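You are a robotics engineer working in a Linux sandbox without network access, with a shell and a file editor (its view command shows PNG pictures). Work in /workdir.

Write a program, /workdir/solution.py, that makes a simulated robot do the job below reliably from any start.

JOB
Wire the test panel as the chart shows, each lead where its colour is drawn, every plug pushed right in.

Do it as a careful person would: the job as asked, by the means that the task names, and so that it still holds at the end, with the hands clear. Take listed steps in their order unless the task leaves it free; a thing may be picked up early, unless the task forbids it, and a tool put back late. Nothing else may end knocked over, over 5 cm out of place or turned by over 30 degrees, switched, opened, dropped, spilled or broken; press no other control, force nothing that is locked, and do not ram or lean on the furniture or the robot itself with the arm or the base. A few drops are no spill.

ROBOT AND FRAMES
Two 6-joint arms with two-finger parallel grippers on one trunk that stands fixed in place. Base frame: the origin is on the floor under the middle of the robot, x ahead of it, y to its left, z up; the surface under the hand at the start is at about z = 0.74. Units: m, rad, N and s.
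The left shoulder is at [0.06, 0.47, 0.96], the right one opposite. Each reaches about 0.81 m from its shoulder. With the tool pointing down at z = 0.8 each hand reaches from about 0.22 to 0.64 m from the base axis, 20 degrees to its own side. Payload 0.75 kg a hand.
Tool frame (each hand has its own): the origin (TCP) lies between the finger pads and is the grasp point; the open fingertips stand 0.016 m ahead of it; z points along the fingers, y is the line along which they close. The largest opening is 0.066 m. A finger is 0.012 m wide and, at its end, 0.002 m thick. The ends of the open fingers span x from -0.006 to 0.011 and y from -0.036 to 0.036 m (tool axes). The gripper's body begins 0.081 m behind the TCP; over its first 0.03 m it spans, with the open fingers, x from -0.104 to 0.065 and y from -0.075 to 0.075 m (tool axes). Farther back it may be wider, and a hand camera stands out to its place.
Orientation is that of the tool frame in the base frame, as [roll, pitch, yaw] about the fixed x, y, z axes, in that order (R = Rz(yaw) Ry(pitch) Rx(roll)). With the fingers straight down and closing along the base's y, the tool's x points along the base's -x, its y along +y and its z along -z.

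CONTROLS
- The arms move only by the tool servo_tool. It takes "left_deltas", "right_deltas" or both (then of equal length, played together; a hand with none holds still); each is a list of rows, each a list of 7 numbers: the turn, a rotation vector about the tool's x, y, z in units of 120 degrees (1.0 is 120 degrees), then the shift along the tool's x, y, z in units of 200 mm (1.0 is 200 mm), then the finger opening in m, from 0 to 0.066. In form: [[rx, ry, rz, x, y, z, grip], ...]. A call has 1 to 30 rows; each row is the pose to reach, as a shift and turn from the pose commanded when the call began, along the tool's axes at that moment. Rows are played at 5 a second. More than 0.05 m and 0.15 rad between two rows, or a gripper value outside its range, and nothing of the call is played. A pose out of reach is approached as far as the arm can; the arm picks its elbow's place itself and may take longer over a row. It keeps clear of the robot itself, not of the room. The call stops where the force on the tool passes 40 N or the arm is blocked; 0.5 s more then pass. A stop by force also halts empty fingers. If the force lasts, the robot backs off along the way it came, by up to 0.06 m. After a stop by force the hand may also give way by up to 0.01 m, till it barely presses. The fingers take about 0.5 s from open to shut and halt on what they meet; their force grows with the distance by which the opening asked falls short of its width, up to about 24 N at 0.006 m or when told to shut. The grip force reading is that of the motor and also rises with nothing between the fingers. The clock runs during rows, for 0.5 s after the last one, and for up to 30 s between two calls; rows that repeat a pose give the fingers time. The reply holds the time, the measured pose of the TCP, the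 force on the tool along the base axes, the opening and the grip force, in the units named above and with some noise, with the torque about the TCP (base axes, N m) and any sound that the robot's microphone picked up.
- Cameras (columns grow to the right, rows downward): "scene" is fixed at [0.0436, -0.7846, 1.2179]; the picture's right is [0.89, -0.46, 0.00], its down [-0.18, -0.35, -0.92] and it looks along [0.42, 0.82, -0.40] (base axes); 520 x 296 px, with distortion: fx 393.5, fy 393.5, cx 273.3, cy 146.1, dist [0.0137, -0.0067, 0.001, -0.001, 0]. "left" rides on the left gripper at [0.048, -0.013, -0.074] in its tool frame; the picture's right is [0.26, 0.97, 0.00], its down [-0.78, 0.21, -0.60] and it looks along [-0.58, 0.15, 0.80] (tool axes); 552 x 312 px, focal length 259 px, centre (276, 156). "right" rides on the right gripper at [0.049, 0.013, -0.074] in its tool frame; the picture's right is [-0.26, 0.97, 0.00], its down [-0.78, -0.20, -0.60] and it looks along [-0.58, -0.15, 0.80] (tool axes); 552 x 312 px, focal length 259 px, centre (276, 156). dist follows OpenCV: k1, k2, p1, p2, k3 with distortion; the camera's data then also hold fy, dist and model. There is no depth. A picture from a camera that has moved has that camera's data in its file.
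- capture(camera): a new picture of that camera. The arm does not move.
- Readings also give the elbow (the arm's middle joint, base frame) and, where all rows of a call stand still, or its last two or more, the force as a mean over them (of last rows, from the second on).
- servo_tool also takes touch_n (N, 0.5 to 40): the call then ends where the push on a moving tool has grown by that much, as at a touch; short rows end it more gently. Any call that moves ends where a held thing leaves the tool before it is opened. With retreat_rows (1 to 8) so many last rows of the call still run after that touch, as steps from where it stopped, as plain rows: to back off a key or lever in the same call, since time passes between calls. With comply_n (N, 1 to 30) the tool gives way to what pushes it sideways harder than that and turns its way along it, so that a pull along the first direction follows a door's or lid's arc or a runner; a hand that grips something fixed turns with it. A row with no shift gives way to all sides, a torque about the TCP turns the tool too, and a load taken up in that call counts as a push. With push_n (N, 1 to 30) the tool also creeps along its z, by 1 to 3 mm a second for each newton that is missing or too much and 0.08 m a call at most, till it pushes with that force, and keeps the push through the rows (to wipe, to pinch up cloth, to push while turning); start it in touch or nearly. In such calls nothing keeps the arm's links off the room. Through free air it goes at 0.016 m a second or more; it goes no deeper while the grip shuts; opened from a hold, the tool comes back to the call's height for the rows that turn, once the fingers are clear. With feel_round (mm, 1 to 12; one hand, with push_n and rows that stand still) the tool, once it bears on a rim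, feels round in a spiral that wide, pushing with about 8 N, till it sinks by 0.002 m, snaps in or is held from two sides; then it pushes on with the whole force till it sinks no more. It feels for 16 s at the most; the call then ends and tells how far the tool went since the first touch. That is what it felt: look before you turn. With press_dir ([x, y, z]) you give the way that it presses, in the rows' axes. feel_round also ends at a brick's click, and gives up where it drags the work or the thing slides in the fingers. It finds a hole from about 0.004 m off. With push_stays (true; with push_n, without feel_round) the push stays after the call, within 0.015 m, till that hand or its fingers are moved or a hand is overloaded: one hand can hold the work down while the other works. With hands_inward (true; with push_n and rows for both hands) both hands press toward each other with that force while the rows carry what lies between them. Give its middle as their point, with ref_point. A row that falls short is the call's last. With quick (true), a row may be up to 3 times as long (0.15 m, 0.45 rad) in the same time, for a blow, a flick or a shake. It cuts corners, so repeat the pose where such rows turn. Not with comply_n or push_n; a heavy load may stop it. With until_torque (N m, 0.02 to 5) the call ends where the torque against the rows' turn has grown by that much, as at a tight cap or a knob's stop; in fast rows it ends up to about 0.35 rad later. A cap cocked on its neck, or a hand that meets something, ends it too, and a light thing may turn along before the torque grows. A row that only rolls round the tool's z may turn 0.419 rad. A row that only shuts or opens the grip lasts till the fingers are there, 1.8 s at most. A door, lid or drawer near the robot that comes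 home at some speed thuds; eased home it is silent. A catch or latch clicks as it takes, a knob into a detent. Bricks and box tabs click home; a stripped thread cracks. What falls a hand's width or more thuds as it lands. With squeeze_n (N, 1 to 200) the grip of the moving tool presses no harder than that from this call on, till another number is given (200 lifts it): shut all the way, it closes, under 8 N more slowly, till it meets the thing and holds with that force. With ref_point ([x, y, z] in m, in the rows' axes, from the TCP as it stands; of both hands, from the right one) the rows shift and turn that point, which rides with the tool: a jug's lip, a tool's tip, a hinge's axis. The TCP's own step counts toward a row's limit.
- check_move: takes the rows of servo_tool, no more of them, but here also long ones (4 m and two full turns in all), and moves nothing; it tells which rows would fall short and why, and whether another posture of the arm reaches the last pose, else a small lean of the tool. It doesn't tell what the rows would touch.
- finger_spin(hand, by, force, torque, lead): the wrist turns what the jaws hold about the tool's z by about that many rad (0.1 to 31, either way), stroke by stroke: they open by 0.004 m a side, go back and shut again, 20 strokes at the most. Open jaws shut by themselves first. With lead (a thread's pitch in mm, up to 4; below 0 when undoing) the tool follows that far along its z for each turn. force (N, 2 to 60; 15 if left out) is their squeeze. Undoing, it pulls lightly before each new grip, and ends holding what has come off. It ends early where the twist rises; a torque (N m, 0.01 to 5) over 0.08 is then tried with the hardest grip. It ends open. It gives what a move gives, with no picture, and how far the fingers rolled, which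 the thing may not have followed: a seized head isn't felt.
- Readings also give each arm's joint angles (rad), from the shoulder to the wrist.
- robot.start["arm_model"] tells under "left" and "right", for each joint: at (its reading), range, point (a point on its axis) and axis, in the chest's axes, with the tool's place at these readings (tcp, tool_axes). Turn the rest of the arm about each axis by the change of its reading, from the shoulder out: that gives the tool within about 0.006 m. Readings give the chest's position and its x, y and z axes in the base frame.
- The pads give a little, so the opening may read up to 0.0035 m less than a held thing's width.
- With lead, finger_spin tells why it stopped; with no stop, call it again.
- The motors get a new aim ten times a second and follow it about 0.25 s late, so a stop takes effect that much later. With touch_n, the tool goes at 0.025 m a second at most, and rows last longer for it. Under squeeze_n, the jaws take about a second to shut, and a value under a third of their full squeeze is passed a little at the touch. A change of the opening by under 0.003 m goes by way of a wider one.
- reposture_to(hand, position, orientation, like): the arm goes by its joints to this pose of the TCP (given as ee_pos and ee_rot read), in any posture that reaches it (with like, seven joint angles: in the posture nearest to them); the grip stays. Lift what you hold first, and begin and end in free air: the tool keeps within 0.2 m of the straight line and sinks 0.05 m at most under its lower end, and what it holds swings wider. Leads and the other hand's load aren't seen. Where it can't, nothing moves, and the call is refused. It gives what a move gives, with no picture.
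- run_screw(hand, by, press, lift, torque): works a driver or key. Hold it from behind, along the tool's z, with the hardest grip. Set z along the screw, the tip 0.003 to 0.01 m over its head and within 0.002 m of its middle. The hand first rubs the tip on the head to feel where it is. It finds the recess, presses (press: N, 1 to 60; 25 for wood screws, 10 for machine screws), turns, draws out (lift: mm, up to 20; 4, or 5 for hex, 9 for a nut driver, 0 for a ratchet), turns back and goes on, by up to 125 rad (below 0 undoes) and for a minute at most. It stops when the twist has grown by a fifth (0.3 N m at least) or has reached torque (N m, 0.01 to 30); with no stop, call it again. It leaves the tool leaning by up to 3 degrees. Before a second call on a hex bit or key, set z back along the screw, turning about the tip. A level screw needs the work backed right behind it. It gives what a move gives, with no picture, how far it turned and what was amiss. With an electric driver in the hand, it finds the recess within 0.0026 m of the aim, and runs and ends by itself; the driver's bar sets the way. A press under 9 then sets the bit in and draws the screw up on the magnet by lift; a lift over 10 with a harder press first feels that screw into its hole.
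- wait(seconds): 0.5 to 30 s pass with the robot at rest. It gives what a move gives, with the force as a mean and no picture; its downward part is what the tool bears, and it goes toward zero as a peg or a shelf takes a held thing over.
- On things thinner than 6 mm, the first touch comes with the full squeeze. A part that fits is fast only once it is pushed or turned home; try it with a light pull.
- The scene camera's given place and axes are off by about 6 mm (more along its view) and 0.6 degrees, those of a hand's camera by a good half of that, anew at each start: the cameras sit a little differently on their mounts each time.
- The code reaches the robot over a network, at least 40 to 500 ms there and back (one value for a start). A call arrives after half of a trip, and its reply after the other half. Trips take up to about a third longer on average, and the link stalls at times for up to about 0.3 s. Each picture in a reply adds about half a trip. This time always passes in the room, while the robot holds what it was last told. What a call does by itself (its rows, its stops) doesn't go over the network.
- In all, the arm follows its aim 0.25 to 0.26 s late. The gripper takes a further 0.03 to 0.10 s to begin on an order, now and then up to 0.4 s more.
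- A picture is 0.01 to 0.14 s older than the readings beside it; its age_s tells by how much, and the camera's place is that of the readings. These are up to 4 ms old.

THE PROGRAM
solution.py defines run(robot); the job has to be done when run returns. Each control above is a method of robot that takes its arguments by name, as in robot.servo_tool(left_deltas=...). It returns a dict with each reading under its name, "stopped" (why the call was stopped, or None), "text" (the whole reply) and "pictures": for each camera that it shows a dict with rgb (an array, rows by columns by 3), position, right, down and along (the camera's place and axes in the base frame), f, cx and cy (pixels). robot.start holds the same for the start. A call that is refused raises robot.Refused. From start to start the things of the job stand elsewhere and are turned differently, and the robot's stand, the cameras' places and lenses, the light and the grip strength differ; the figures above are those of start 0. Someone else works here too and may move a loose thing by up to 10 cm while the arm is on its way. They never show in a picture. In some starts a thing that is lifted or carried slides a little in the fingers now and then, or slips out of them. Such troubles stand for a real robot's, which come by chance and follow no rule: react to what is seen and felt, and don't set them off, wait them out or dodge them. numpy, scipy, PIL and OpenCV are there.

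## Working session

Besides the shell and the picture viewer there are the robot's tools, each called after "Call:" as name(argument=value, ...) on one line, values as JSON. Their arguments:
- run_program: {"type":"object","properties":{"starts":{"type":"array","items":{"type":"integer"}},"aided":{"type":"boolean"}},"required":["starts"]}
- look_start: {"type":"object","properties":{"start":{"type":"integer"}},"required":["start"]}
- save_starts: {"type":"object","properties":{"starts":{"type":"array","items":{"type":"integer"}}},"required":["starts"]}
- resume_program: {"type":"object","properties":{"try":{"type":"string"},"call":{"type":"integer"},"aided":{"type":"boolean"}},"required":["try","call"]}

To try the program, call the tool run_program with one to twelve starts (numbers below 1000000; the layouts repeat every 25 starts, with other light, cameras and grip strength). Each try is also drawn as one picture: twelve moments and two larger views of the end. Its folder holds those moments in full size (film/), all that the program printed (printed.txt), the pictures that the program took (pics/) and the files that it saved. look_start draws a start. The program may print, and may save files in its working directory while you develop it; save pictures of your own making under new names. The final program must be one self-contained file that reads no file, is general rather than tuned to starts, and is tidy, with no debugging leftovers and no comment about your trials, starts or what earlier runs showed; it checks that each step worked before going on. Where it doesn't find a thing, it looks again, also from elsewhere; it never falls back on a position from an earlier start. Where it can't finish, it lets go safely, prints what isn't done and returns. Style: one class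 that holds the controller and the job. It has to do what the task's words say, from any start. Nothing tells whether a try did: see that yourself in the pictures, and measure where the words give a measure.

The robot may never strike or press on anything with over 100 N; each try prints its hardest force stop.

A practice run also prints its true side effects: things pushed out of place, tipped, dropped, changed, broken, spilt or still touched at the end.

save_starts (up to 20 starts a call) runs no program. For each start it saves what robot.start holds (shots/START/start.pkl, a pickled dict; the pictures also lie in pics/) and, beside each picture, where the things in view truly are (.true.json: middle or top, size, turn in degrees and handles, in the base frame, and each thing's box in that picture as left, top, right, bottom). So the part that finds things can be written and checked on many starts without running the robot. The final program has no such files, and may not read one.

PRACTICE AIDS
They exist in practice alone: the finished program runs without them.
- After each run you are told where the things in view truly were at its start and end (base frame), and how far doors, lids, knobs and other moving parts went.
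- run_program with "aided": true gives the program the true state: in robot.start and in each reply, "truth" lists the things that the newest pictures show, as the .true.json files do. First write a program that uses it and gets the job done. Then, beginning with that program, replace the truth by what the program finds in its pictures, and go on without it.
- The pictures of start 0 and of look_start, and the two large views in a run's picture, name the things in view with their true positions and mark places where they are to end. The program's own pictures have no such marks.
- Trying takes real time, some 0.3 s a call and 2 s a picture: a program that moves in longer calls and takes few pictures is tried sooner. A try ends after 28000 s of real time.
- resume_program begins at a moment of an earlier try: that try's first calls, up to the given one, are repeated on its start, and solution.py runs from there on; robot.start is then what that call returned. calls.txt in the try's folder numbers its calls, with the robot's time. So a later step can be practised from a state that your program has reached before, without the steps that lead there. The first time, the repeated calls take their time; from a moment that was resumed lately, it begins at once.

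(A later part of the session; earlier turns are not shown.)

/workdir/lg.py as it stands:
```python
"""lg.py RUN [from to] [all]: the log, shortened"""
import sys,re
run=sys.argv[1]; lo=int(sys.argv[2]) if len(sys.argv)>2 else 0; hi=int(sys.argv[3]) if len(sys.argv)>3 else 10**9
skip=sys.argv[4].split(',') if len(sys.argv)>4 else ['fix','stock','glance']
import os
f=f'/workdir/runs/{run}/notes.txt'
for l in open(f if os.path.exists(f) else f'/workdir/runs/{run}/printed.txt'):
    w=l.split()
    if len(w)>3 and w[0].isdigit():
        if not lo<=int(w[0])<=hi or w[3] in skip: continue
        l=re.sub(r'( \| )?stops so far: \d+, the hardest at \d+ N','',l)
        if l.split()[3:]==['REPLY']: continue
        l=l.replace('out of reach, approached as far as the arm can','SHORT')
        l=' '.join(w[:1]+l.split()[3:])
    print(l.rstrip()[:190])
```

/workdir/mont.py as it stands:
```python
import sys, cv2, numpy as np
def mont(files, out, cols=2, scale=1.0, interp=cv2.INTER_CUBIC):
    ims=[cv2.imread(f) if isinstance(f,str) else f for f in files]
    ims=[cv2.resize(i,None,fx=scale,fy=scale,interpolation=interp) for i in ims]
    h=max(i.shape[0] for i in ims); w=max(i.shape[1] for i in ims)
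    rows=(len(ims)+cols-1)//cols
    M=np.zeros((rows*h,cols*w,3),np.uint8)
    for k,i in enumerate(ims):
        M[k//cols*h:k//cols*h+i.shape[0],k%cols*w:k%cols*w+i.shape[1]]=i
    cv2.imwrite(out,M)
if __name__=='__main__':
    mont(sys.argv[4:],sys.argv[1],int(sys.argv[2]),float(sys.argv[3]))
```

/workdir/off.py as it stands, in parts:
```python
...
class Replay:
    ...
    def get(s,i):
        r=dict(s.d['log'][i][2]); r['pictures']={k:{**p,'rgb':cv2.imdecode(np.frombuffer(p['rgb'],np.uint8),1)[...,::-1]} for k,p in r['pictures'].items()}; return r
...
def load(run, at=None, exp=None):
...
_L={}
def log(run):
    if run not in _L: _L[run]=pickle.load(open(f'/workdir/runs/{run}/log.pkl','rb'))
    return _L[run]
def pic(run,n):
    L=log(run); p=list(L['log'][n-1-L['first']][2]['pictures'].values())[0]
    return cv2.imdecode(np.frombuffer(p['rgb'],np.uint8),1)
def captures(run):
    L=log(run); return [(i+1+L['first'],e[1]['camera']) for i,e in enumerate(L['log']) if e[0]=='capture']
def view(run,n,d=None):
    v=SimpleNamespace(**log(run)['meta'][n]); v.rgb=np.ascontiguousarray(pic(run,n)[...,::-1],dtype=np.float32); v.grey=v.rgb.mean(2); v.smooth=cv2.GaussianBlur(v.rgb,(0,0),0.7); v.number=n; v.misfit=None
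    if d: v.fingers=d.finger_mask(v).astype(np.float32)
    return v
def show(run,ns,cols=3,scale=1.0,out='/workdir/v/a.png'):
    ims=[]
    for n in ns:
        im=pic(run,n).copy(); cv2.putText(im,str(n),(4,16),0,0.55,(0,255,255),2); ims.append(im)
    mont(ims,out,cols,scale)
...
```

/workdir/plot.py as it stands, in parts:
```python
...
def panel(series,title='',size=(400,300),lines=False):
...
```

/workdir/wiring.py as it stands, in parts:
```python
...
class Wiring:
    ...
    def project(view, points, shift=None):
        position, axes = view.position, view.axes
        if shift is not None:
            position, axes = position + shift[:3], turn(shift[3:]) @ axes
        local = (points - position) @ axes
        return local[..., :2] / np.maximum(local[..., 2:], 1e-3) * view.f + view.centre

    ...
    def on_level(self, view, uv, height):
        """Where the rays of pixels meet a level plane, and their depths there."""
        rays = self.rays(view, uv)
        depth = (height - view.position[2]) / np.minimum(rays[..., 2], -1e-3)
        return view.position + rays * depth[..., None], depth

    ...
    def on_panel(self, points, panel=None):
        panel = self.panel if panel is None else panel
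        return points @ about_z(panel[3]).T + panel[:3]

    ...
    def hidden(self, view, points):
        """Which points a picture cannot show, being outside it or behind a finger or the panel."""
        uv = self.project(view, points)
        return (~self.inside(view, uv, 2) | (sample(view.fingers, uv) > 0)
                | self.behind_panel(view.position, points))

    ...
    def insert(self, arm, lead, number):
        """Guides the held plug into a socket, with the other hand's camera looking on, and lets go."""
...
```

```bash
cd /workdir; cat > /tmp/insp.py <<'E'
import sys,glob,re,zlib; sys.path.insert(0,'/workdir')
from off import *
import off
def bare(d,G,view,number):
    S,UP,FACE,TEXEL,unit,sample,about_z=[G[k] for k in 'SOCKETS UP FACE TEXEL unit sample about_z'.split()]
    socket=d.on_panel(S[number]); aside=unit(np.cross(UP,view.position-socket))
    points=socket+np.array([h*UP+s*aside for h in np.arange(0,0.022,0.001) for s in np.arange(-0.004,0.0041,0.001)])
    uv=d.project(view,points)
    local=(d.on_level(view,uv,d.panel[2])[0]-d.panel[:3])@about_z(d.panel[3])
    drawn=sample(cv2.GaussianBlur(d.texture,(0,0),1.5),((local[:,:2]+FACE)/TEXEL)[:,::-1])
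    if d.hidden(view,points+0.0002*UP).any(): return np.nan
    g=sample(view.smooth,uv).min(axis=1)
    return np.corrcoef(drawn,g)[0,1]
for f in sorted(glob.glob('/workdir/runs/041_start*')):
    run=f.split('/')[-1]; off._L.clear(); L=log(run)
    n=min(int(l.split()[0]) for l in open(f+'/notes.txt') if len(l.split())>3 and l.split()[3]=='inspect')
    at=max(k for k in L['states'] if k<n)
    d,G=load(run,at)
    vs=[view(run,k,d) for k in sorted(L['meta']) if at<k<=n][-4:]
    vs=[v for v in vs if v.fixed]
    out=[]
    for k in range(18):
        c=np.array([bare(d,G,v,k) for v in vs])
        out.append(('%d%s:%.2f'%(k,'' if k in d.seated else 'E',np.nanmax(c) if np.isfinite(c).any() else -9)))
    print(run,[v.number for v in vs],' '.join(out))
    if run.endswith('t1'):
        at=min(L['states']); d,G=load(run,at); vs=[view(run,k,d) for k in sorted(L['meta']) if k<at][-12:]
        for v in vs:
            if v.fixed: print('  empty',v.number,np.round([bare(d,G,v,k) for k in range(18)],2))
E
python /tmp/insp.py
```

```text
041_start1 [681, 683, 686, 688] 0:0.25 1:0.38 2:0.63 3:0.52 4:0.47 5:0.46 6:0.62 7:0.73 8:0.72 9:0.70 10:0.75 11:0.51 12:0.49 13:0.48 14:0.68 15:0.40 16:0.58 17:0.37
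  empty 27 [ 1.  1.  1.  1. nan nan  1. nan nan nan nan nan nan nan nan nan nan nan]
  empty 29 [0.99 1.   0.97 1.   0.96 0.99  nan  nan  nan  nan  nan  nan  nan  nan  nan  nan  nan  nan]
  empty 32 [ nan  nan  nan  nan  nan  nan  nan  nan  nan  nan  nan 1.    nan 0.85 0.99  nan 0.99 0.98]
  empty 34 [ nan  nan  nan  nan  nan  nan  nan  nan 0.98 0.99 0.98  nan  nan 1.   0.99 1.    nan  nan]
  empty 37 [0.95 0.96  nan  nan  nan  nan 0.98 0.98 0.9   nan  nan  nan  nan 0.98 0.98 0.95  nan  nan]
  empty 39 [ nan  nan  nan  nan  nan  nan  nan  nan  nan  nan  nan  nan  nan 0.99  nan  nan  nan  nan]
  empty 41 [ 1.  1. nan nan nan nan nan nan nan nan nan nan nan nan nan nan nan nan]
  empty 43 [0.99 0.98 0.97 0.97  nan  nan 0.99 0.98 0.96 0.94  nan  nan  nan 0.99 0.97  nan  nan  nan]
  empty 46 [ nan  nan  nan  nan  nan  nan  nan  nan  nan  nan  nan  nan  nan  nan  nan  nan  nan 0.98]
  empty 48 [ nan  nan  nan  nan  nan 0.98  nan  nan  nan  nan  nan  nan  nan  nan  nan  nan  nan  nan]
  empty 50 [nan nan nan nan nan nan nan nan nan nan nan nan nan nan nan nan nan nan]
041_start10 [739, 741, 744, 746] 0:0.65 1:0.45 2:0.58 3:0.71 4:0.70 5:0.45 6:0.53 7:0.73 8:0.43 9:0.63 10:0.14 11:0.61 12:0.53 13:0.40 14:0.51 15:-0.11 16:0.57 17:0.27
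041_start14 [820, 822, 824, 826] 0E:0.91 1:0.73 2:0.51 3:0.48 4:0.58 5:0.43 6E:1.00 7:0.75 8:0.62 9:0.66 10:0.43 11:0.76 12:0.35 13:0.50 14:0.23 15:0.44 16:0.85 17:0.70
041_start16 [739, 741, 744, 746] 0:0.17 1:0.22 2:0.45 3:0.10 4:0.32 5:0.45 6:0.42 7:0.87 8:0.76 9:0.63 10:0.76 11:0.74 12:0.53 13:-0.00 14:0.66 15:0.58 16:0.55 17:0.39
041_start17 [710, 712, 715, 717] 0:0.25 1:0.40 2:0.75 3:0.52 4:0.25 5:0.58 6:0.61 7:0.72 8:0.41 9:0.74 10:0.61 11:0.87 12:0.53 13:0.34 14:0.31 15:0.77 16:0.54 17:0.46
041_start19 [694, 696, 698, 700] 0:0.50 1:0.32 2:0.53 3:0.78 4:0.58 5:-0.37 6:0.56 7:0.47 8:0.71 9:0.70 10:0.62 11:0.77 12:0.56 13:0.05 14:0.80 15:0.55 16:0.47 17:0.54
041_start23 [714, 716, 719, 721] 0:0.71 1:-0.04 2:0.55 3:0.58 4:0.60 5:0.28 6:0.84 7:0.49 8:-0.14 9:0.60 10:0.59 11:0.71 12:0.62 13:0.53 14:0.58 15:0.65 16:0.57 17:0.36
041_start3 [883, 885, 888, 890] 0:0.30 1:0.79 2:0.33 3:0.47 4:0.61 5:0.18 6:0.63 7:0.65 8:0.40 9:0.67 10:0.37 11:0.56 12:0.53 13:0.54 14:0.57 15:0.45 16:0.61 17:0.45
041_start4 [713, 715, 717, 719] 0:0.27 1:0.38 2:0.01 3:0.32 4:0.60 5:0.37 6:0.57 7:0.75 8:0.61 9:0.60 10:0.71 11:0.80 12:0.43 13:0.44 14:0.20 15:0.81 16:0.88 17:0.09
041_start5 [694, 696, 699, 701] 0:0.30 1:0.47 2:0.62 3:0.51 4:0.32 5:0.59 6:0.65 7:0.74 8:0.65 9:0.64 10:0.77 11:0.62 12:0.51 13:0.35 14:0.67 15:0.90 16:0.58 17:0.48
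041_start7 [713, 715, 718, 720] 0:0.13 1:0.42 2:0.61 3:0.33 4:0.56 5:0.76 6:0.63 7:0.54 8:0.75 9:0.71 10:-0.00 11:0.78 12:0.42 13:0.38 14:0.72 15:0.05 16:0.55 17:0.46
041_start9 [946, 948, 951, 953] 0:0.54 1:-0.27 2:0.67 3:0.25 4:0.56 5:0.24 6:0.54 7:0.74 8:0.30 9:0.77 10:0.66 11:0.79 12:0.56 13:0.61 14:0.40 15:0.76 16E:1.00 17:0.44
```

```bash
cd /workdir; python lg.py 041_start9 640 752 fix,stock,glance,flat,width,few,hold,hover,plug,found; cat st.py; python st.py 041_start9:689 041_start9:697; tail -5 runs/041_start9/printed.txt
```

```text
640 MARK (7, 16)
640 insert 7 right 65
647 stereo [27.5 0.7 26.7] 52.25 [0.4344 0.3237] moved [0.7395 0.4328 -0.9669]
649 dip [-0.5 -1 -2.5] [-9.4, -12.4, 6.4]
650 rub [-0.2 -0.4 -5.7] [11.7, 17.0, -5.6]
651 dip [-0.3 -0.3 -5.4] [-2.0, -1.5, 2.7]
653 push 0 [0.8 1.9 -5.1] [-10.6, -14.2, 7.0]
654 push 3 [0.5 0.9 -10.8] [-2.2, -4.5, 12.1]
656 push 7 [0.8 1.6 -13.5] [-5.3, -7.6, 17.1]
659 push 11 [0.6 0.7 -14.5] [1.5, 2.7, 13.2]
662 push 14 [0.8 1.1 -15.4] [4.4, 4.5, 18.0]
664 pull [0.9 0.5 -11.8] [-4.3, -5.3, -9.7]
669 stereo [26.1 0.4 26.4] 51.47 [0.4247 0.1949] moved [0.0494 -0.3052 -0.1589]
669 other lookout
672 stereo [25.4 0.5 27.1] 48.4 [0.405 0.2042] moved [-0.6796 0.0125 0.6597]
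678 dip [-0.5 -1.5 -4.5] [-6.8, -9.8, 5.4]
680 push 0 [0.6 0.9 -9.1] [-2.9, -4.1, 6.7]
681 push 3 [0.2 -0.3 -11.8] [-9.8, -14.3, 14.2]
683 push 7 [1.4 3 -12.7] [-7.7, -12.8, 19.3]
684 REPLY heard: snap
685 push 11 [-0.7 -1 -16.7] [4.0, 7.6, 10.1]
688 MARK (7, 16)
688 insert 16 left -30
689 REPLY stopped in row 6 (right hand): the force on the tool passed its limit at 40 N (the readings are from after the stop); the commanded pose is now the measured one
689 TROUBLE an arm was stopped
693 REPLY heard: thud
696 REPLY stopped in row 3 (right hand): the force on the tool passed its limit at 40 N (the readings are from after the stop); the commanded pose is now the measured one
696 an arm was stopped
696 MARK (7, 16)
697 REPLY stopped in row 6 (right hand): the force on the tool passed its limit at 40 N (the readings are from after the stop); the commanded pose is now the measured one
697 TROUBLE an arm was stopped
704 REPLY stopped in row 3 (right hand): the force on the tool passed its limit at 40 N (the readings are from after the stop); the commanded pose is now the measured one
704 an arm was stopped
704 MARK (7, 16)
705 REPLY stopped in row 6 (right hand): the force on the tool passed its limit at 40 N (the readings are from after the stop); the commanded pose is now the measured one
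705 TROUBLE an arm was stopped
712 REPLY stopped in row 3 (right hand): the force on the tool passed its limit at 40 N (the readings are from after the stop); the commanded pose is now the measured one
712 an arm was stopped
712 MARK (7, 16)
713 REPLY stopped in row 6 (right hand): the force on the tool passed its limit at 40 N (the readings are from after the stop); the commanded pose is now the measured one
713 TROUBLE an arm was stopped
720 REPLY stopped in row 3 (right hand): the force on the tool passed its limit at 40 N (the readings are from after the stop); the commanded pose is now the measured one
720 an arm was stopped
720 MARK (7, 16)
732 TROUBLE the fingers missed a plug
737 MARK (7, 16)
742 TROUBLE a plug lies where no hand can take it
747 MARK (7, 16)
749 PANEL MOVED [-0.0961 -0.0092 0 0.0379] 25
751 TROUBLE a plug lies where no hand can take it
"""st.py RUN:CALL ...: a force stop"""
from off import *
from scipy.spatial.transform import Rotation as Ro
np.set_printoptions(precision=3,suppress=True,linewidth=200)
for a in sys.argv[1:]:
    run,n=a.split(':'); n=int(n); L=log(run); E=L['log']; i=n-1-L['first']
    j=i-1
    while E[j][0]=='capture' or isinstance(E[j][2],tuple): j-=1
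    r0,r1=E[j][2],E[i][2]; print(a,r1['stopped'],'|',[l for l in r1['text'].split('\n') if 'stopped' in l][0][60:260])
    for h in ('left','right'):
        R=Ro.from_euler('xyz',r0[h+'_ee_rot']).as_matrix(); rows=np.array(E[i][1].get(h+'_deltas',np.zeros((1,7))))
        p=np.array(r0[h+'_ee_pos'])+0.2*rows[:,3:6]@R.T
        print(' ',h,'from',np.array(r0[h+'_ee_pos']),'now',np.array(r1[h+'_ee_pos']),'F',r1[h+'_ft_force'],'w',r1[h+'_width'],'rows',len(rows),p[[min(k,len(p)-1) for k in (1,3,5)]].ravel())
041_start9:689 stopped in row 6 (right hand): the force on the tool passed its limit at 40 N (the readings are from after the stop); the commanded pose is now the measured one | its limit at 40 N (the readings are from after the stop); the commanded pose is now the measured one
  left from [0.336 0.234 0.884] now [0.336 0.227 0.936] F [3.3, -4.9, -1.4] w 0.0106 rows 17 [0.336 0.231 0.921 0.336 0.232 0.95  0.344 0.178 0.942]
  right from [0.425 0.119 0.848] now [0.42  0.105 0.877] F [-3.8, -5.0, -0.5] w 0.0661 rows 17 [0.424 0.123 0.898 0.42  0.125 0.947 0.403 0.07  0.943]
041_start9:697 stopped in row 6 (right hand): the force on the tool passed its limit at 40 N (the readings are from after the stop); the commanded pose is now the measured one | its limit at 40 N (the readings are from after the stop); the commanded pose is now the measured one
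  left from [0.304 0.231 0.98 ] now [0.304 0.231 0.98 ] F [-0.1, -2.2, 0.2] w 0.0661 rows 1 [0.304 0.231 0.98  0.304 0.231 0.98  0.304 0.231 0.98 ]
  right from [0.402 0.084 0.868] now [0.392 0.078 0.881] F [-2.7, -4.0, -3.5] w 0.0661 rows 20 [0.404 0.086 0.917 0.4   0.086 0.968 0.387 0.024 0.967]
SEATED 16 troubles 16 calls 1037 cpu 362
aborted
```

```bash
cd /workdir; python off.py 041_start9 3 1.0 690 691 692 698 699 700 714 715 716
```

```text
(no output)
```

View /workdir/v/a.png

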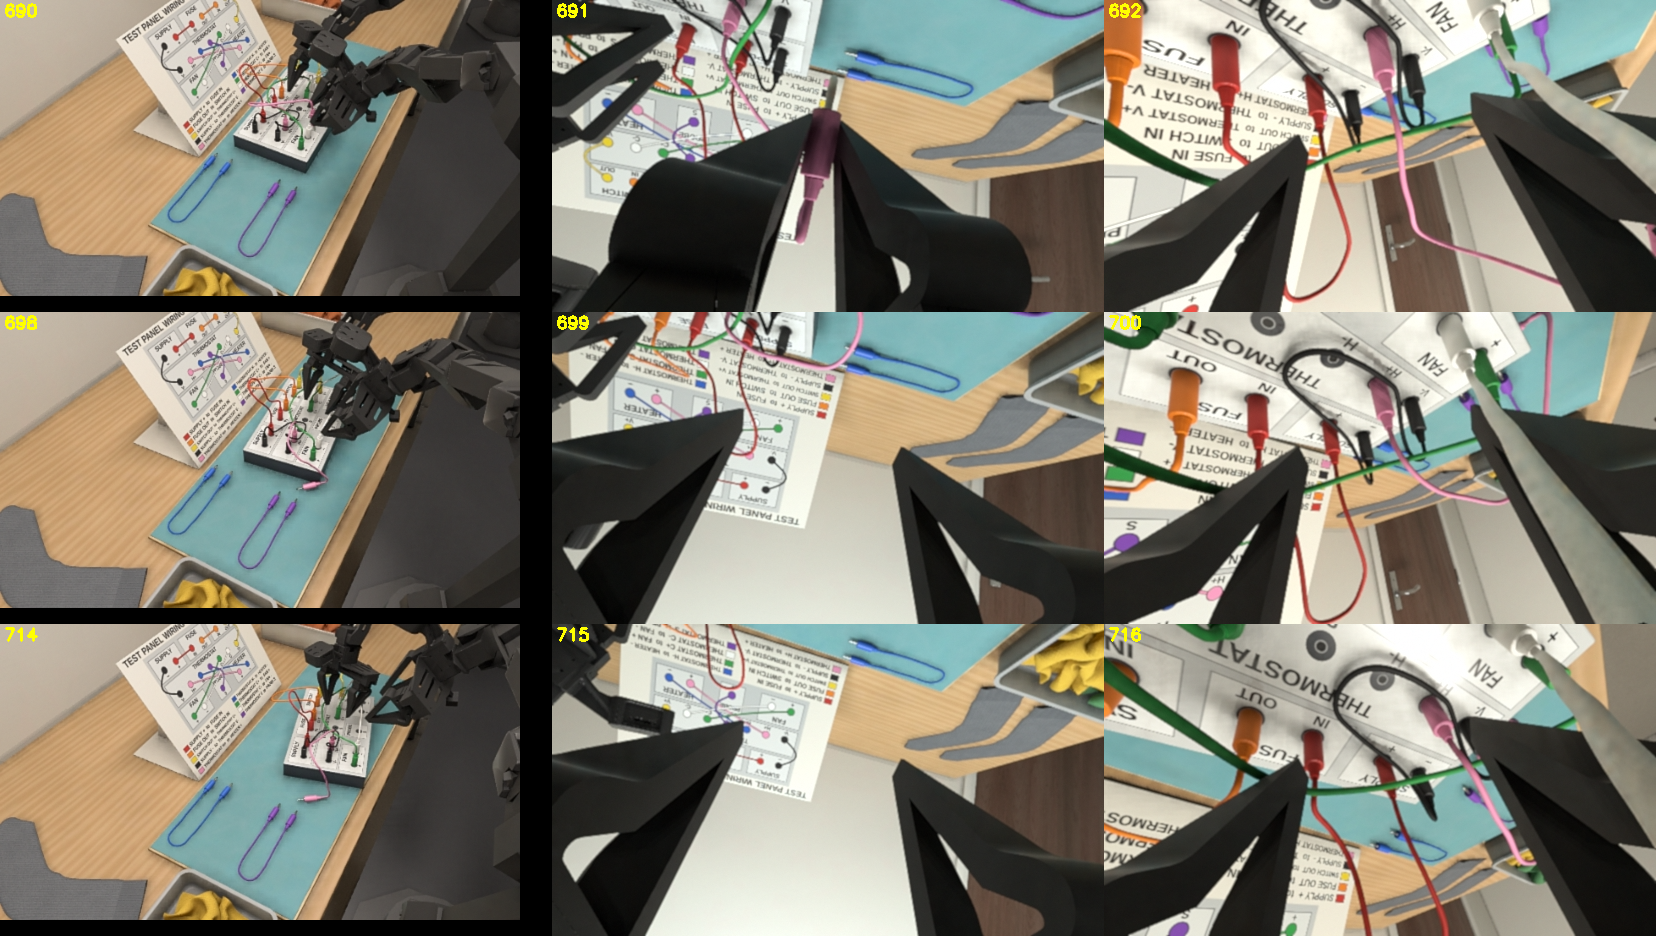

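```bash
cd /workdir; python - <<'E'
from off import *
ims=[]
for run,n in (('041_start3',717),('041_start7',546),('041_start17',538)):
    for k in (1,2,3):
        im=pic(run,n+k).copy()
        if k==1: im=cv2.resize(im[20:176,200:476],(552,312),interpolation=cv2.INTER_CUBIC)
        cv2.putText(im,run[4:]+' '+str(n+k),(4,16),0,0.55,(0,255,255),2); ims.append(im)
mont(ims,'v/a.png',3,1.0)
E
python st.py 041_start3:717 041_start7:546 041_start17:538 | cut -c1-200; for a in "3 690 725" "7 520 555" "17 512 548"; do set -- $a; python lg.py 041_start$1 $2 $3 fix,stock,glance,flat,width,few,hold,hover,plug,found,push,dip,stereo,MARK | cut -c1-100; done
```

```text
041_start3:717 stopped in row 6 (left hand): the force on the tool passed its limit at 40 N (the readings are from after the stop); the commanded pose is now the measured one | ts limit at 40 N (the r
  left from [ 0.442 -0.1    0.86 ] now [ 0.433 -0.086  0.875] F [-3.9, 5.6, -0.9] w 0.0652 rows 16 [ 0.441 -0.104  0.908  0.44  -0.104  0.954  0.428 -0.046  0.948]
  right from [ 0.41  -0.212  0.914] now [ 0.413 -0.206  0.94 ] F [7.6, 5.4, -2.3] w 0.0111 rows 16 [ 0.411 -0.21   0.941  0.41  -0.21   0.954  0.412 -0.153  0.943]
041_start7:546 stopped in row 6 (left hand): the force on the tool passed its limit at 40 N (the readings are from after the stop); the commanded pose is now the measured one | ts limit at 40 N (the r
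  left from [ 0.415 -0.09   0.842] now [ 0.409 -0.071  0.858] F [-4.7, 7.1, -0.3] w 0.066 rows 17 [ 0.417 -0.092  0.89   0.419 -0.091  0.937  0.398 -0.037  0.932]
  right from [ 0.366 -0.215  0.95 ] now [ 0.368 -0.211  0.948] F [6.0, 5.4, -1.1] w 0.0107 rows 17 [ 0.365 -0.217  0.957  0.364 -0.216  0.957  0.368 -0.154  0.95 ]
041_start17:538 stopped in row 6 (right hand): the force on the tool passed its limit at 40 N (the readings are from after the stop); the commanded pose is now the measured one | its limit at 40 N (th
  left from [0.435 0.19  0.914] now [0.439 0.187 0.934] F [8.8, -4.9, -2.0] w 0.011 rows 16 [0.437 0.189 0.94  0.436 0.189 0.954 0.435 0.135 0.943]
  right from [0.464 0.085 0.846] now [0.457 0.068 0.86 ] F [-2.7, -4.1, -0.9] w 0.0656 rows 16 [0.465 0.088 0.893 0.468 0.087 0.939 0.447 0.033 0.935]
693 insert 11 left -60
705 rub [-1.1 0.2 -4.9] [-7.8, 11.7, 4.0]
712 REPLY heard: snap
716 insert 14 right 30
717 REPLY stopped in row 6 (left hand): the force on the tool passed its limit at 40 N (the readings
717 TROUBLE an arm was stopped
721 insert 14 right 20
541 REPLY heard: snap
545 insert 14 right 30
546 REPLY stopped in row 6 (left hand): the force on the tool passed its limit at 40 N (the readings
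546 TROUBLE an arm was stopped
550 insert 14 right 25
515 insert 7 right 60
526 rub [-0.3 1.4 -3.6] [-6.2, -8.8, 2.0]
533 REPLY heard: snap
537 insert 16 left -30
538 REPLY stopped in row 6 (right hand): the force on the tool passed its limit at 40 N (the reading
538 TROUBLE an arm was stopped
542 insert 16 left -25
```

View /workdir/v/a.png

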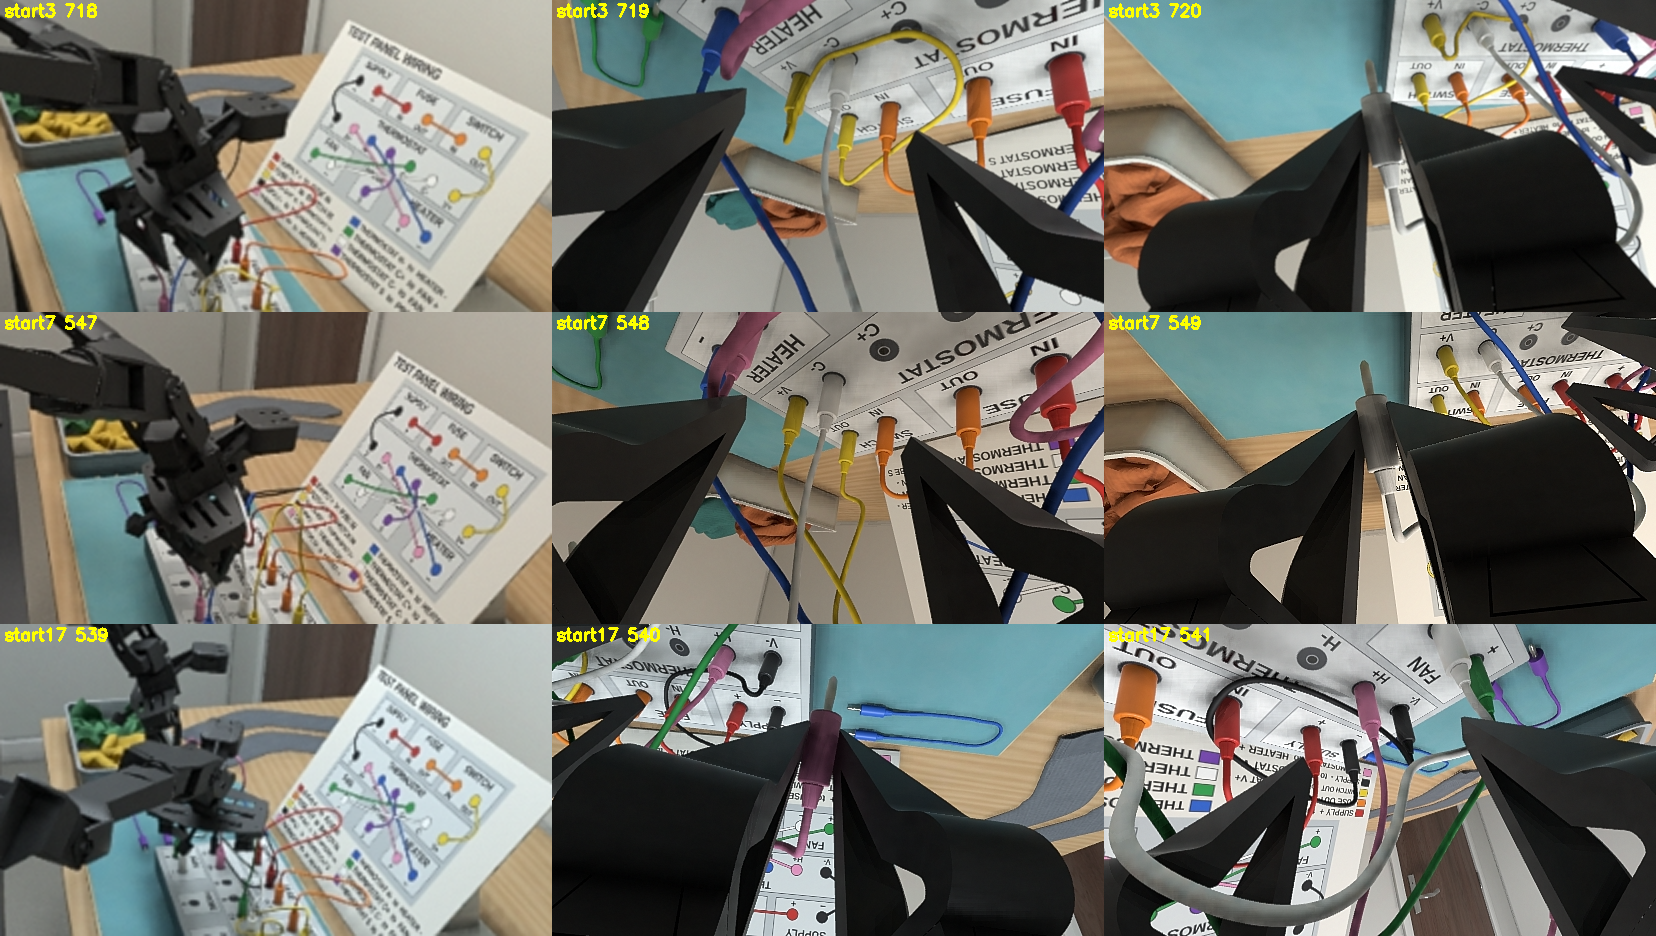

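```bash
cd /workdir; ls runs/041_start9 runs/041_start23; python lg.py 041_start3 90 300 fix,stock,glance,flat,width,few,hold,hover,plug,MARK,dip,stereo | cut -c1-170
```

```text
runs/041_start23:
calls.txt
film
film.png
log.pkl
notes.txt
pics
printed.txt
solution.py

runs/041_start9:
calls.txt
film
film.png
log.pkl
notes.txt
pics
printed.txt
solution.py
95 push 0 [-0.1 -0 -7.8] [-1.2, 0.0, 5.4]
96 push 3 [0.7 0.1 -12.1] [-9.5, -7.4, 12.3]
97 REPLY heard: snap
97 push 7 [0.9 -0.3 -16.4] [-4.6, -1.6, 15.9]
98 push 11 [0.7 -0.5 -16.4] [4.7, 2.5, 10.9]
101 lay left 1.988 [0.4315 0.0412 0.8] [0.0484 -0.9988 0] [0 -0 -1] [0.0448 -0.9238 0.3802] 80
112 found [([0.442, 0.04, 0.8], [0.82, -0.57, 0.03], [0.84, 0.82], [0.57, 0.59])]
112 pick (5, 12) left 8.375 90 [-0 0 -1]
121 lay left 1.588 [0.4314 0.0412 0.8] [0.0442 -0.999 0] [0 -0 -1] [0.0442 -0.999 0.004] 80
131 found [([0.434, 0.043, 0.8], [0.72, -0.69, 0.03], [0.76, 0.79], [0.55, 0.54])]
131 pick (5, 12) left 8.119 90 [0 -0 -1]
140 lay left 1.593 [0.4317 0.0412 0.8] [0.055 -0.9985 0] [0 -0 -1] [0.055 -0.9985 -0.0029] 80
150 found [([0.434, 0.042, 0.8], [0.79, -0.61, 0.04], [0.77, 0.79], [0.63, 0.59])]
150 pick (5, 12) left 8.161 90 [0.0001 -0.0001 -1]
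159 lay left 1.586 [0.4317 0.0412 0.8] [0.0564 -0.9984 0] [0 -0 -1] [0.0564 -0.9984 0.0073] 80
181 TROUBLE a plug did not come out
191 found [([0.433, 0.045, 0.802], [0.73, -0.68, -0.05], [0.77, 0.8], [0.61, 0.22]), ([0.442, 0.035, 0.796], [-0.65, 0.72, 0.23], [0.65, 0.61], [0.27, 0.26]), ([0.56, -0.
191 pick (5, 12) left 8.409 90 [-0 0 -1]
200 lay left 1.666 [0.4315 0.0412 0.8] [0.0486 -0.9988 0] [0 -0 -1] [0.0486 -0.9988 0.0044] 80
210 found [([0.434, 0.044, 0.8], [0.69, -0.71, -0.12], [0.77, 0.81], [0.38, 0.37])]
210 pick (5, 12) left 8.486 90 [-0 0 -1]
219 lay left 1.596 [0.4315 0.0412 0.8] [0.0487 -0.9988 0] [0 -0 -1] [0.0487 -0.9988 0.0051] 80
229 found [([0.434, 0.042, 0.8], [0.67, -0.74, 0.02], [0.76, 0.81], [0.65, 0.57])]
229 pick (5, 12) left 8.577 90 [0 -0 -1]
238 lay left 1.774 [0.4315 0.0412 0.8] [0.0495 -0.9988 0] [0 -0 -1] [0.0495 -0.9988 0.003] 80
258 REPLY stopped in row 2 (right hand): the force on the tool passed its limit at 40 N (the readings are from after the stop); the commanded pose is now the measured one
258 TROUBLE an arm was stopped
263 REPLY stopped in row 3 (right hand): the force on the tool passed its limit at 40 N (the readings are from after the stop); the commanded pose is now the measured one
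263 an arm was stopped
263 insert 12 right 65
264 REPLY stopped in row 4 (right hand): the force on the tool passed its limit at 40 N (the readings are from after the stop); the commanded pose is now the measured one
264 TROUBLE an arm was stopped
270 REPLY stopped in row 1 (right hand): the force on the tool passed its limit at 40 N (the readings are from after the stop); the commanded pose is now the measured one
270 an arm was stopped
273 PANEL MOVED [-0.0174 -0.0085 0 -0.1338] 49
275 found [([0.429, 0.041, 0.797], [0.68, -0.71, -0.17], [0.78, 0.86], [0.28, 0.51]), ([0.424, 0.039, 0.808], [0.72, -0.52, -0.46], [0.6, 0.83], [0.34, 0.29]), ([0.522, -
275 pick (5, 12) left 8.953 105 [0.1597 -0.2038 -0.9659]
284 lay left 2.201 [0.3321 -0.1402 0.758] [0.0882 -0.9961 0] [0.2103 -0.4536 -0.866] [0.085 -0.9605 0.265] 80
295 found [([0.318, -0.172, 0.759], [0.81, -0.58, -0.04], [0.82, 0.82], [0.55, 0.66]), ([0.328, -0.178, 0.756], [-0.7, 0.44, 0.57], [0.64, 0.57], [0.29, 0.25])]
295 pick (5, 12) right 1.523 48 [-0.5452 0.3879 -0.7431]
```

```bash
cd /workdir; python - <<'E'
from off import *
L=log('041_start3')
for n in list(range(168,182))+list(range(247,259)):
    nm,a,r=L['log'][n-1]
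    if nm!='capture': print(n,nm,len(a.get('right_deltas',[])),np.round(r['right_ee_pos'],4),np.round(r['right_ee_rot'],3),r['right_ft_force'],r['right_width'],r.get('heard'))
    else: print(n,'cap',a)
show('041_start3',[n for n,c in captures('041_start3') if 171<=n<=181 or 255<=n<=261][:12],3,1.0)
E
python lg.py 041_start3 165 182 fix,stock | cut -c1-170
```

```text
168 cap {'camera': 'right'}
169 servo_tool 3 [ 0.5314 -0.1476  0.826 ] [ 3.117  0.759 -3.122] [-5.9, -4.9, 2.2] 0.022 None
170 cap {'camera': 'right'}
171 servo_tool 2 [ 0.5424 -0.1481  0.8149] [ 3.11   0.765 -3.122] [-6.3, -4.6, 3.1] 0.022 None
172 cap {'camera': 'right'}
173 servo_tool 1 [ 0.5427 -0.1476  0.8155] [ 3.11   0.764 -3.124] [-3.2, -4.2, -0.8] 0.022 None
174 servo_tool 1 [ 0.5432 -0.1471  0.8163] [ 3.108  0.763 -3.128] [-2.3, -1.8, 0.1] 0.0113 None
175 servo_tool 5 [ 0.5407 -0.1479  0.8168] [ 3.133  0.738 -3.114] [13.0, 11.0, -23.2] 0.0113 None
176 cap {'camera': 'right'}
177 servo_tool 4 [ 0.5385 -0.1487  0.8173] [-3.129  0.712 -3.103] [16.7, 15.2, -27.6] 0.0113 None
178 cap {'camera': 'right'}
179 servo_tool 2 [ 0.5378 -0.1494  0.8182] [-3.131  0.708 -3.11 ] [5.6, 4.8, -6.4] 0.0113 None
180 servo_tool 1 [ 0.5377 -0.1501  0.8185] [-3.123  0.709 -3.107] [2.3, 1.9, -4.3] 0.0221 None
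181 servo_tool 3 [ 0.5159 -0.1515  0.8548] [-3.123  0.71  -3.108] [6.6, 6.5, -4.4] 0.0221 None
247 cap {'camera': 'right'}
248 servo_tool 4 [ 0.5309 -0.1477  0.8265] [ 3.095  0.834 -3.138] [-5.6, -5.2, 3.4] 0.0221 None
249 cap {'camera': 'right'}
250 servo_tool 2 [ 0.5371 -0.1485  0.8155] [ 3.096  0.838 -3.14 ] [-5.0, -4.6, 3.1] 0.0221 None
251 cap {'camera': 'right'}
252 servo_tool 1 [ 0.5375 -0.1504  0.8134] [3.084 0.831 3.133] [6.3, 6.5, -4.4] 0.0221 None
253 servo_tool 1 [ 0.5373 -0.1505  0.8136] [3.086 0.831 3.136] [8.2, 5.7, -2.2] 0.0109 None
254 servo_tool 5 [ 0.5335 -0.1517  0.8146] [ 3.114  0.806 -3.13 ] [15.2, 14.4, -18.0] 0.0109 None
255 cap {'camera': 'right'}
256 servo_tool 4 [ 0.5316 -0.152   0.815 ] [-3.138  0.778 -3.107] [18.4, 16.6, -27.2] 0.0109 None
257 cap {'camera': 'right'}
258 servo_tool 2 [ 0.5316 -0.1522  0.8117] [-3.127  0.773 -3.105] [-2.6, -1.6, 3.9] 0.0109 None
165 MARK (5, 12)
176 hold right [24.8 0.2 29.7] 44.92 [0.3778] 0.8008 was [23.1 0 30] 43.92 0.6981 4.179
178 few right 5 10 [1.13 0.372 0.6701]
178 hold right [24.9 0.2 29.3] 44.82 [0.3431] 0.8096 was [24.8 0.2 29.7] 44.92 0.6669 0.4107
181 TROUBLE a plug did not come out
```

```bash
cd /workdir; cat > /tmp/lays.py <<'E'
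import glob,re,numpy as np
for f in sorted(glob.glob('runs/04[01]_start*/notes.txt')+glob.glob('runs/039_start*/notes.txt')):
    lay=None; share=''; seen=set()
    for l in open(f):
        w=l.split()
        if len(w)<4: continue
        if w[3]=='share': share=','.join(f'{a}{b[0].upper()}' for a,b in re.findall(r"(\d+): '(\w+)'",l))
        if w[3]=='lay':
            v=[np.array(x.split(),float) for x in re.findall(r'\[([^\]]*)\]',l)]; lay=(w[0],w[4],w[5],v); found=None
        if w[3]=='found' and lay and '([' in l and found is None:
            found=eval(l.split('found ')[1])[0]
        if w[3] in('pick','TROUBLE') and lay and found:
            v=lay[3]; a=np.degrees(np.arctan2(v[1][1],v[1][0])); b=np.degrees(np.arctan2(found[1][1],found[1][0]))
            print(f.split('/')[1],share,lay[0],lay[1],lay[2],v[0].round(3),'axis %4.0f z %.2f ->%4.0f d%4.0f'%(a,v[3][2],b,(b-a+180)%360-180),'moved',np.round(1000*(np.array(found[0])-v[0])),' '.join(w[6:9]) if w[3]=='pick' else 'TROUBLE'); lay=None
E
python /tmp/lays.py
```

```text
040_start0 5R,12R 105 left 1.84 [0.395 0.04  0.798] axis  -71 z 0.33 -> -49 d  22 moved [4. 1. 1.] left 5.03 90
040_start0 5R,12R 125 left 1.303 [0.395 0.04  0.798] axis  -71 z 0.01 -> -56 d  15 moved [ 1. -1.  1.] right 1.263 48
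040_start2 0L,6L 315 right 2.643 [0.378 0.    0.799] axis   94 z 0.67 -> 103 d   9 moved [-4.  8.  8.] left 0.7758 48
040_start2 11R,14L 702 right 3.408 [ 0.284 -0.009  0.757] axis  139 z -0.19 ->  51 d -89 moved [152.  55.  48.] left 7.793 78
040_start21 1L,2L 291 right 3.433 [0.44  0.143 0.8  ] axis -137 z -0.00 -> 158 d -65 moved [ 17. -24.   1.] left 1.59 48
040_start21 0L,6L 409 right 2.959 [ 0.42  -0.008  0.8  ] axis  102 z 0.79 -> 104 d   2 moved [-0. 10.  4.] left 0.7164 48
040_start8 5R,12R 100 left 2.157 [ 0.443 -0.011  0.797] axis  -74 z 0.57 -> -47 d  26 moved [ 4. -1.  4.] right 5.5 65
040_start8 5R,12R 121 right 1.643 [ 0.362 -0.26   0.755] axis  -21 z 0.41 ->  -1 d  20 moved [2. 4. 5.] right 1.474 55
040_start8 5R,12R 194 left 2.409 [ 0.443 -0.011  0.797] axis  -73 z 0.55 -> -80 d  -7 moved [-6. -2.  6.] right 1.508 48
040_start8 3R,4R 354 left 3.284 [ 0.427 -0.146  0.797] axis  105 z -0.02 -> 121 d  15 moved [2. 2. 1.] right 1.876 48
040_start8 3R,4R 436 right 3.227 [ 0.433 -0.012  0.797] axis  -92 z 0.35 ->-121 d -29 moved [33. -9. 14.] right 1.537 48
040_start8 3R,4R 553 left 3.678 [ 0.427 -0.146  0.797] axis  106 z -0.07 -> 135 d  29 moved [4. 2. 1.] right 2.145 48
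041_start14 1L,2L 96 right 2.732 [0.459 0.    0.798] axis  100 z 0.79 -> 107 d   7 moved [ 2. -0.  3.] left 0.8955 48
041_start16 0L,6L 98 right 2.379 [ 0.437 -0.053  0.799] axis   86 z 0.67 ->  98 d  12 moved [-6.  9.  0.] left 1.202 48
041_start17 0L,6L 97 right 2.396 [ 0.439 -0.047  0.799] axis   86 z 0.68 ->  97 d  11 moved [-5.  8. -0.] left 1.226 48
041_start19 3R,4R 99 left 2.653 [ 0.424 -0.143  0.799] axis  105 z -0.04 -> 117 d  11 moved [6. 3. 1.] right 1.298 55
041_start19 5R,12R 186 left 2.635 [ 0.437 -0.008  0.799] axis  -76 z 0.78 -> -93 d -17 moved [ -1. -13.   1.] right 1.287 48
041_start23 8L,17R 863 left 1.792 [0.29  0.16  0.756] axis  -91 z 0.02 ->-115 d -24 moved [ -1. -28.   7.] right 0.928 48
041_start23 8L,17R 1090 right 2.157 [0.289 0.155 0.756] axis  -91 z -0.10 -> -82 d   9 moved [ -4. -32.   0.] right 1.167 55
041_start3 5R,12R 101 left 1.988 [0.432 0.041 0.8  ] axis  -87 z 0.38 -> -35 d  52 moved [11. -1.  0.] left 8.375 90
041_start3 5R,12R 121 left 1.588 [0.431 0.041 0.8  ] axis  -87 z 0.00 -> -44 d  44 moved [3. 2. 0.] left 8.119 90
041_start3 5R,12R 140 left 1.593 [0.432 0.041 0.8  ] axis  -87 z -0.00 -> -38 d  49 moved [2. 1. 0.] left 8.161 90
041_start3 5R,12R 159 left 1.586 [0.432 0.041 0.8  ] axis  -87 z 0.01 -> -43 d  44 moved [1. 4. 2.] left 8.409 90
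041_start3 5R,12R 200 left 1.666 [0.432 0.041 0.8  ] axis  -87 z 0.00 -> -46 d  41 moved [3. 3. 0.] left 8.486 90
041_start3 5R,12R 219 left 1.596 [0.432 0.041 0.8  ] axis  -87 z 0.01 -> -48 d  39 moved [3. 1. 0.] left 8.577 90
041_start3 5R,12R 238 left 1.774 [0.432 0.041 0.8  ] axis  -87 z 0.00 -> -46 d  41 moved [-3. -0. -3.] left 8.953 105
041_start3 5R,12R 284 left 2.201 [ 0.332 -0.14   0.758] axis  -85 z 0.27 -> -36 d  49 moved [-14. -32.   1.] right 1.523 48
041_start4 1L,2L 101 right 2.723 [ 0.46  -0.001  0.799] axis   99 z 0.79 ->  92 d  -7 moved [-0. 11.  2.] left 1.205 48
041_start4 0L,6L 190 right 2.825 [ 0.46  -0.001  0.799] axis   99 z 0.80 -> 107 d   8 moved [-4.  1.  4.] left 0.7084 48
041_start5 0L,6L 748 left 1.913 [0.332 0.152 0.754] axis   27 z 0.10 ->  63 d  36 moved [16. 13.  5.] left 1.238 48
041_start5 0L,6L 832 left 3.221 [0.332 0.152 0.754] axis   26 z 0.61 ->  78 d  52 moved [20.  5.  4.] left 1.697 55
041_start7 7L,16R 736 left 4.838 [0.292 0.042 0.757] axis -135 z -0.20 ->-117 d  17 moved [35. -6.  5.] TROUBLE
041_start9 0L,6L 97 right 2.46 [0.392 0.001 0.796] axis   74 z 0.68 -> -12 d -85 moved [ 27. -20.   2.] right 8.445 90
041_start9 0L,6L 121 right 1.752 [ 0.401 -0.003  0.796] axis   54 z 0.26 ->  -1 d -55 moved [-11. -12.   3.] left 2.052 55
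041_start9 0L,6L 196 right 2.718 [0.382 0.002 0.796] axis   93 z 0.72 ->  99 d   6 moved [-1.  9.  4.] left 1.329 48
```

```bash
cd /workdir; grep -h "stock (0, 6)\|PLACES" runs/041_start14/notes.txt | cut -c1-330; python lg.py 041_start14 100 116 fix,few,flat,MARK | cut -c1-250;  grep -h " found " runs/041_start14/notes.txt | awk '$1>150 && $1<245' | cut -c1-260; grep -h " found \| lost " runs/041_start9/notes.txt | awk '$1>100 && $1<150' | cut -c1-300; grep -h " found \| lost \| pick " runs/041_start14/notes.txt | awk '$1>505 && $1<535' | cut -c1-300; python off.py 041_start14 2 1.0 150-159
```

```text
  33    60    52 stock (0, 6) [([0.585, -0.164, 0.742], 0.41), ([0.623, -0.161, 0.745], 0.4), ([0.548, -0.135, 0.765], 0.38)]
  37    74    84 stock (0, 6) [([0.658, 0.279, 0.777], 0.46), ([0.691, 0.281, 0.763], 0.45), ([0.326, 0.417, 0.829], 0.35)]
  41    90   135 stock (0, 6) [([0.68, 0.279, 0.764], 0.7), ([0.671, 0.278, 0.776], 0.58), ([0.608, 0.191, 0.738], 0.29)]
  46   110   211 stock (0, 6) [([0.563, -0.149, 0.751], 0.64), ([0.605, -0.15, 0.749], 0.63)]
  50   127   287 stock (0, 6) [([0.568, -0.161, 0.748], 0.46), ([0.604, -0.159, 0.752], 0.42), ([0.608, -0.146, 0.749], 0.41)]
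  50   127   333 PLACES [((1, 2), [0.403, -0.146, 0.756]), ((0, 6), [0.68, 0.279, 0.764]), ((3, 4), [0.524, 0.28, 0.757]), ((5, 12), [0.325, 0.124, 0.758]), ((7, 16), [0.325, 0.282, 0.757]), ((11, 14), [0.524, -0.146, 0.756]), ((10, 13), [0.363, -0.146, 0.759]), ((8, 17), [0.564, 0.28, 0.757]), ((9, 15), [0.405, 0.281, 0.756])]
108 found [([0.461, 0.0, 0.801], [-0.27, 0.89, 0.38], [0.82, 0.7], [0.31, 0.35]), ([0.532, 0.141, 0.821], [0.33, -0.0, 0.94], [0.83, 0.15], [0.43])]
108 pick (1, 2) left 0.8955 48 [0.4796 0.02 -0.8773]
110 pick (1, 2) left 8.904 105 [0.2549 0.0443 -0.9659]
112 lost [0.5539 0.1448 0.798] 0.4068 [0.1823]
112 TROUBLE a plug is not where it was seen
 159   359   659 found [([0.679, 0.281, 0.766], [0.65, 0.15, -0.74], [0.74, 0.74], [0.33, 0.45]), ([0.591, 0.2, 0.755], [0.56, -0.51, -0.65], [0.15, 0.34], [0.21])]
 168   371   675 found [([0.679, 0.281, 0.766], [0.66, 0.14, -0.74], [0.75, 0.76], [0.47, 0.36]), ([0.588, 0.203, 0.761], [-0.68, 0.71, 0.18], [0.33, 0.15], [0.31])]
 177   384   691 found [([0.679, 0.281, 0.767], [0.65, 0.14, -0.75], [0.75, 0.72], [0.34, 0.44]), ([0.603, 0.188, 0.738], [-0.62, 0.62, 0.49], [0.15, 0.37], [0.22]), ([0.59, 0.201, 0.758], [-0.69, 0.7, 0.17], [0.15, 0.32], [0.31])]
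 186   396   706 found [([0.68, 0.281, 0.766], [0.66, 0.14, -0.74], [0.76, 0.75], [0.45, 0.4]), ([0.586, 0.199, 0.75], [-0.83, 0.28, -0.48], [0.34, 0.15], [0.19]), ([0.598, 0.192, 0.747], [-0.68, 0.7, 0.24], [0.3, 0.15], [0.28])]
 195   409   720 found [([0.68, 0.281, 0.766], [-0.66, -0.15, 0.74], [0.76, 0.73], [0.32, 0.36]), ([0.602, 0.189, 0.74], [-0.63, 0.64, 0.45], [0.15, 0.35], [0.21]), ([0.583, 0.208, 0.771], [-0.65, 0.69, 0.32], [0.15, 0.35], [0.27])]
 205   430   738 found [([0.682, 0.278, 0.763], [-0.6, 0.53, 0.6], [0.73, 0.79], [0.25, 0.35]), ([0.601, 0.19, 0.739], [-0.62, 0.63, 0.46], [0.15, 0.42], [0.22]), ([0.585, 0.206, 0.768], [-0.68, 0.69, 0.23], [0.15, 0.32], [0.34])]
 213   442   754 found [([0.676, 0.28, 0.768], [0.71, 0.23, -0.67], [0.85, 0.69], [0.24, 0.37]), ([0.686, 0.284, 0.759], [0.48, 0.7, -0.53], [0.35, 0.82], [0.36, 0.37]), ([0.579, 0.207, 0.769], [-0.91, 0.22, 0.36], [0.36, 0.15], [0.17])]
 221   453   770 found [([0.68, 0.281, 0.765], [-0.65, -0.16, 0.75], [0.77, 0.74], [0.34, 0.36]), ([0.601, 0.187, 0.736], [0.65, -0.4, -0.64], [0.15, 0.34], [0.27]), ([0.544, 0.19, 0.8], [0.5, -0.56, -0.66], [0.15, 0.18], [0.22])]
 231   475   787 found [([0.681, 0.278, 0.764], [-0.59, 0.53, 0.6], [0.81, 0.79], [0.26, 0.33]), ([0.592, 0.199, 0.753], [-0.69, 0.71, 0.15], [0.15, 0.33], [0.34]), ([0.598, 0.191, 0.742], [0.58, -0.43, -0.7], [0.15, 0.33], [0.23])]
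 233   481   794 found [([0.681, 0.278, 0.764], [-0.61, 0.49, 0.62], [0.83, 0.82, 0.42], [0.29, 0.25, 0.24])]
 237   491   803 found [([0.69, 0.286, 0.756], [0.71, 0.04, -0.7], [0.73, 0.15], [0.49]), ([0.388, 0.499, 0.736], [-0.92, 0.38, 0.13], [0.45, 0.15], [0.16]), ([0.579, 0.217, 0.788], [-0.66, 0.25, 0.71], [0.15, 0.42], [0.38])]
 109   259   565 found [([0.419, -0.019, 0.798], [0.97, -0.2, 0.11], [0.94, 0.97], [0.62, 0.56]), ([0.404, -0.016, 0.818], [0.03, -0.01, 1.0], [0.03, 0.95], [0.2, 0.34])]
 131   307   647 found [([0.39, -0.015, 0.799], [0.93, -0.02, 0.37], [0.42, 0.94], [0.41, 0.56]), ([0.504, 0.193, 0.795], [-0.24, -0.37, 0.89], [0.76, 0.15], [0.41]), ([0.491, 0.173, 0.805], [-0.35, -0.54, 0.76], [0.73, 0.15], [0.32])]
 134   318   657 lost [0.4989 0.1871 0.7965] 0.1827 [0.1093]
 144   332   675 found [([0.389, -0.015, 0.8], [0.95, -0.05, 0.31], [0.48, 0.6], [0.54, 0.56]), ([0.505, 0.194, 0.795], [-0.25, -0.4, 0.88], [0.8, 0.15], [0.43]), ([0.401, -0.014, 0.797], [-0.99, -0.13, -0.06], [0.47, 0.48], [0.3, 0.27])]
 147   343   684 lost [0.4998 0.187 0.7965] 0.08878 [0.1418]
 517   996  1518 found [([0.322, -0.147, 0.756], [-0.04, -0.93, -0.37], [0.5, 0.82], [0.15, 0.26]), ([0.362, -0.145, 0.754], [0.01, -0.72, 0.69], [0.49, 0.82], [0.25, 0.33]), ([0.363, -0.159, 0.754], [-0.12, 0.73, 0.67], [0.58, 0.61], [0.29, 0.33])]
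 517   996  1519 pick (10, 13) left 1.053 48 [0.1679 -0.6477 -0.7431]
 520  1009  1529 lost [0.3628 -0.1618 0.756] 0.4217 [0.1385]
 530  1029  1547 found [([0.363, -0.146, 0.75], [-0.02, -1.0, 0.02], [0.5, 0.86], [0.4, 0.33]), ([0.322, -0.157, 0.754], [0.01, 0.78, 0.62], [0.53, 0.67], [0.25, 0.33]), ([0.364, -0.161, 0.747], [-0.14, 0.32, 0.94], [0.38, 0.54], [0.19, 0.17])]
 530  1029  1548 pick (10, 13) right 1.966 48 [0.0015 0.6691 -0.7432]
```

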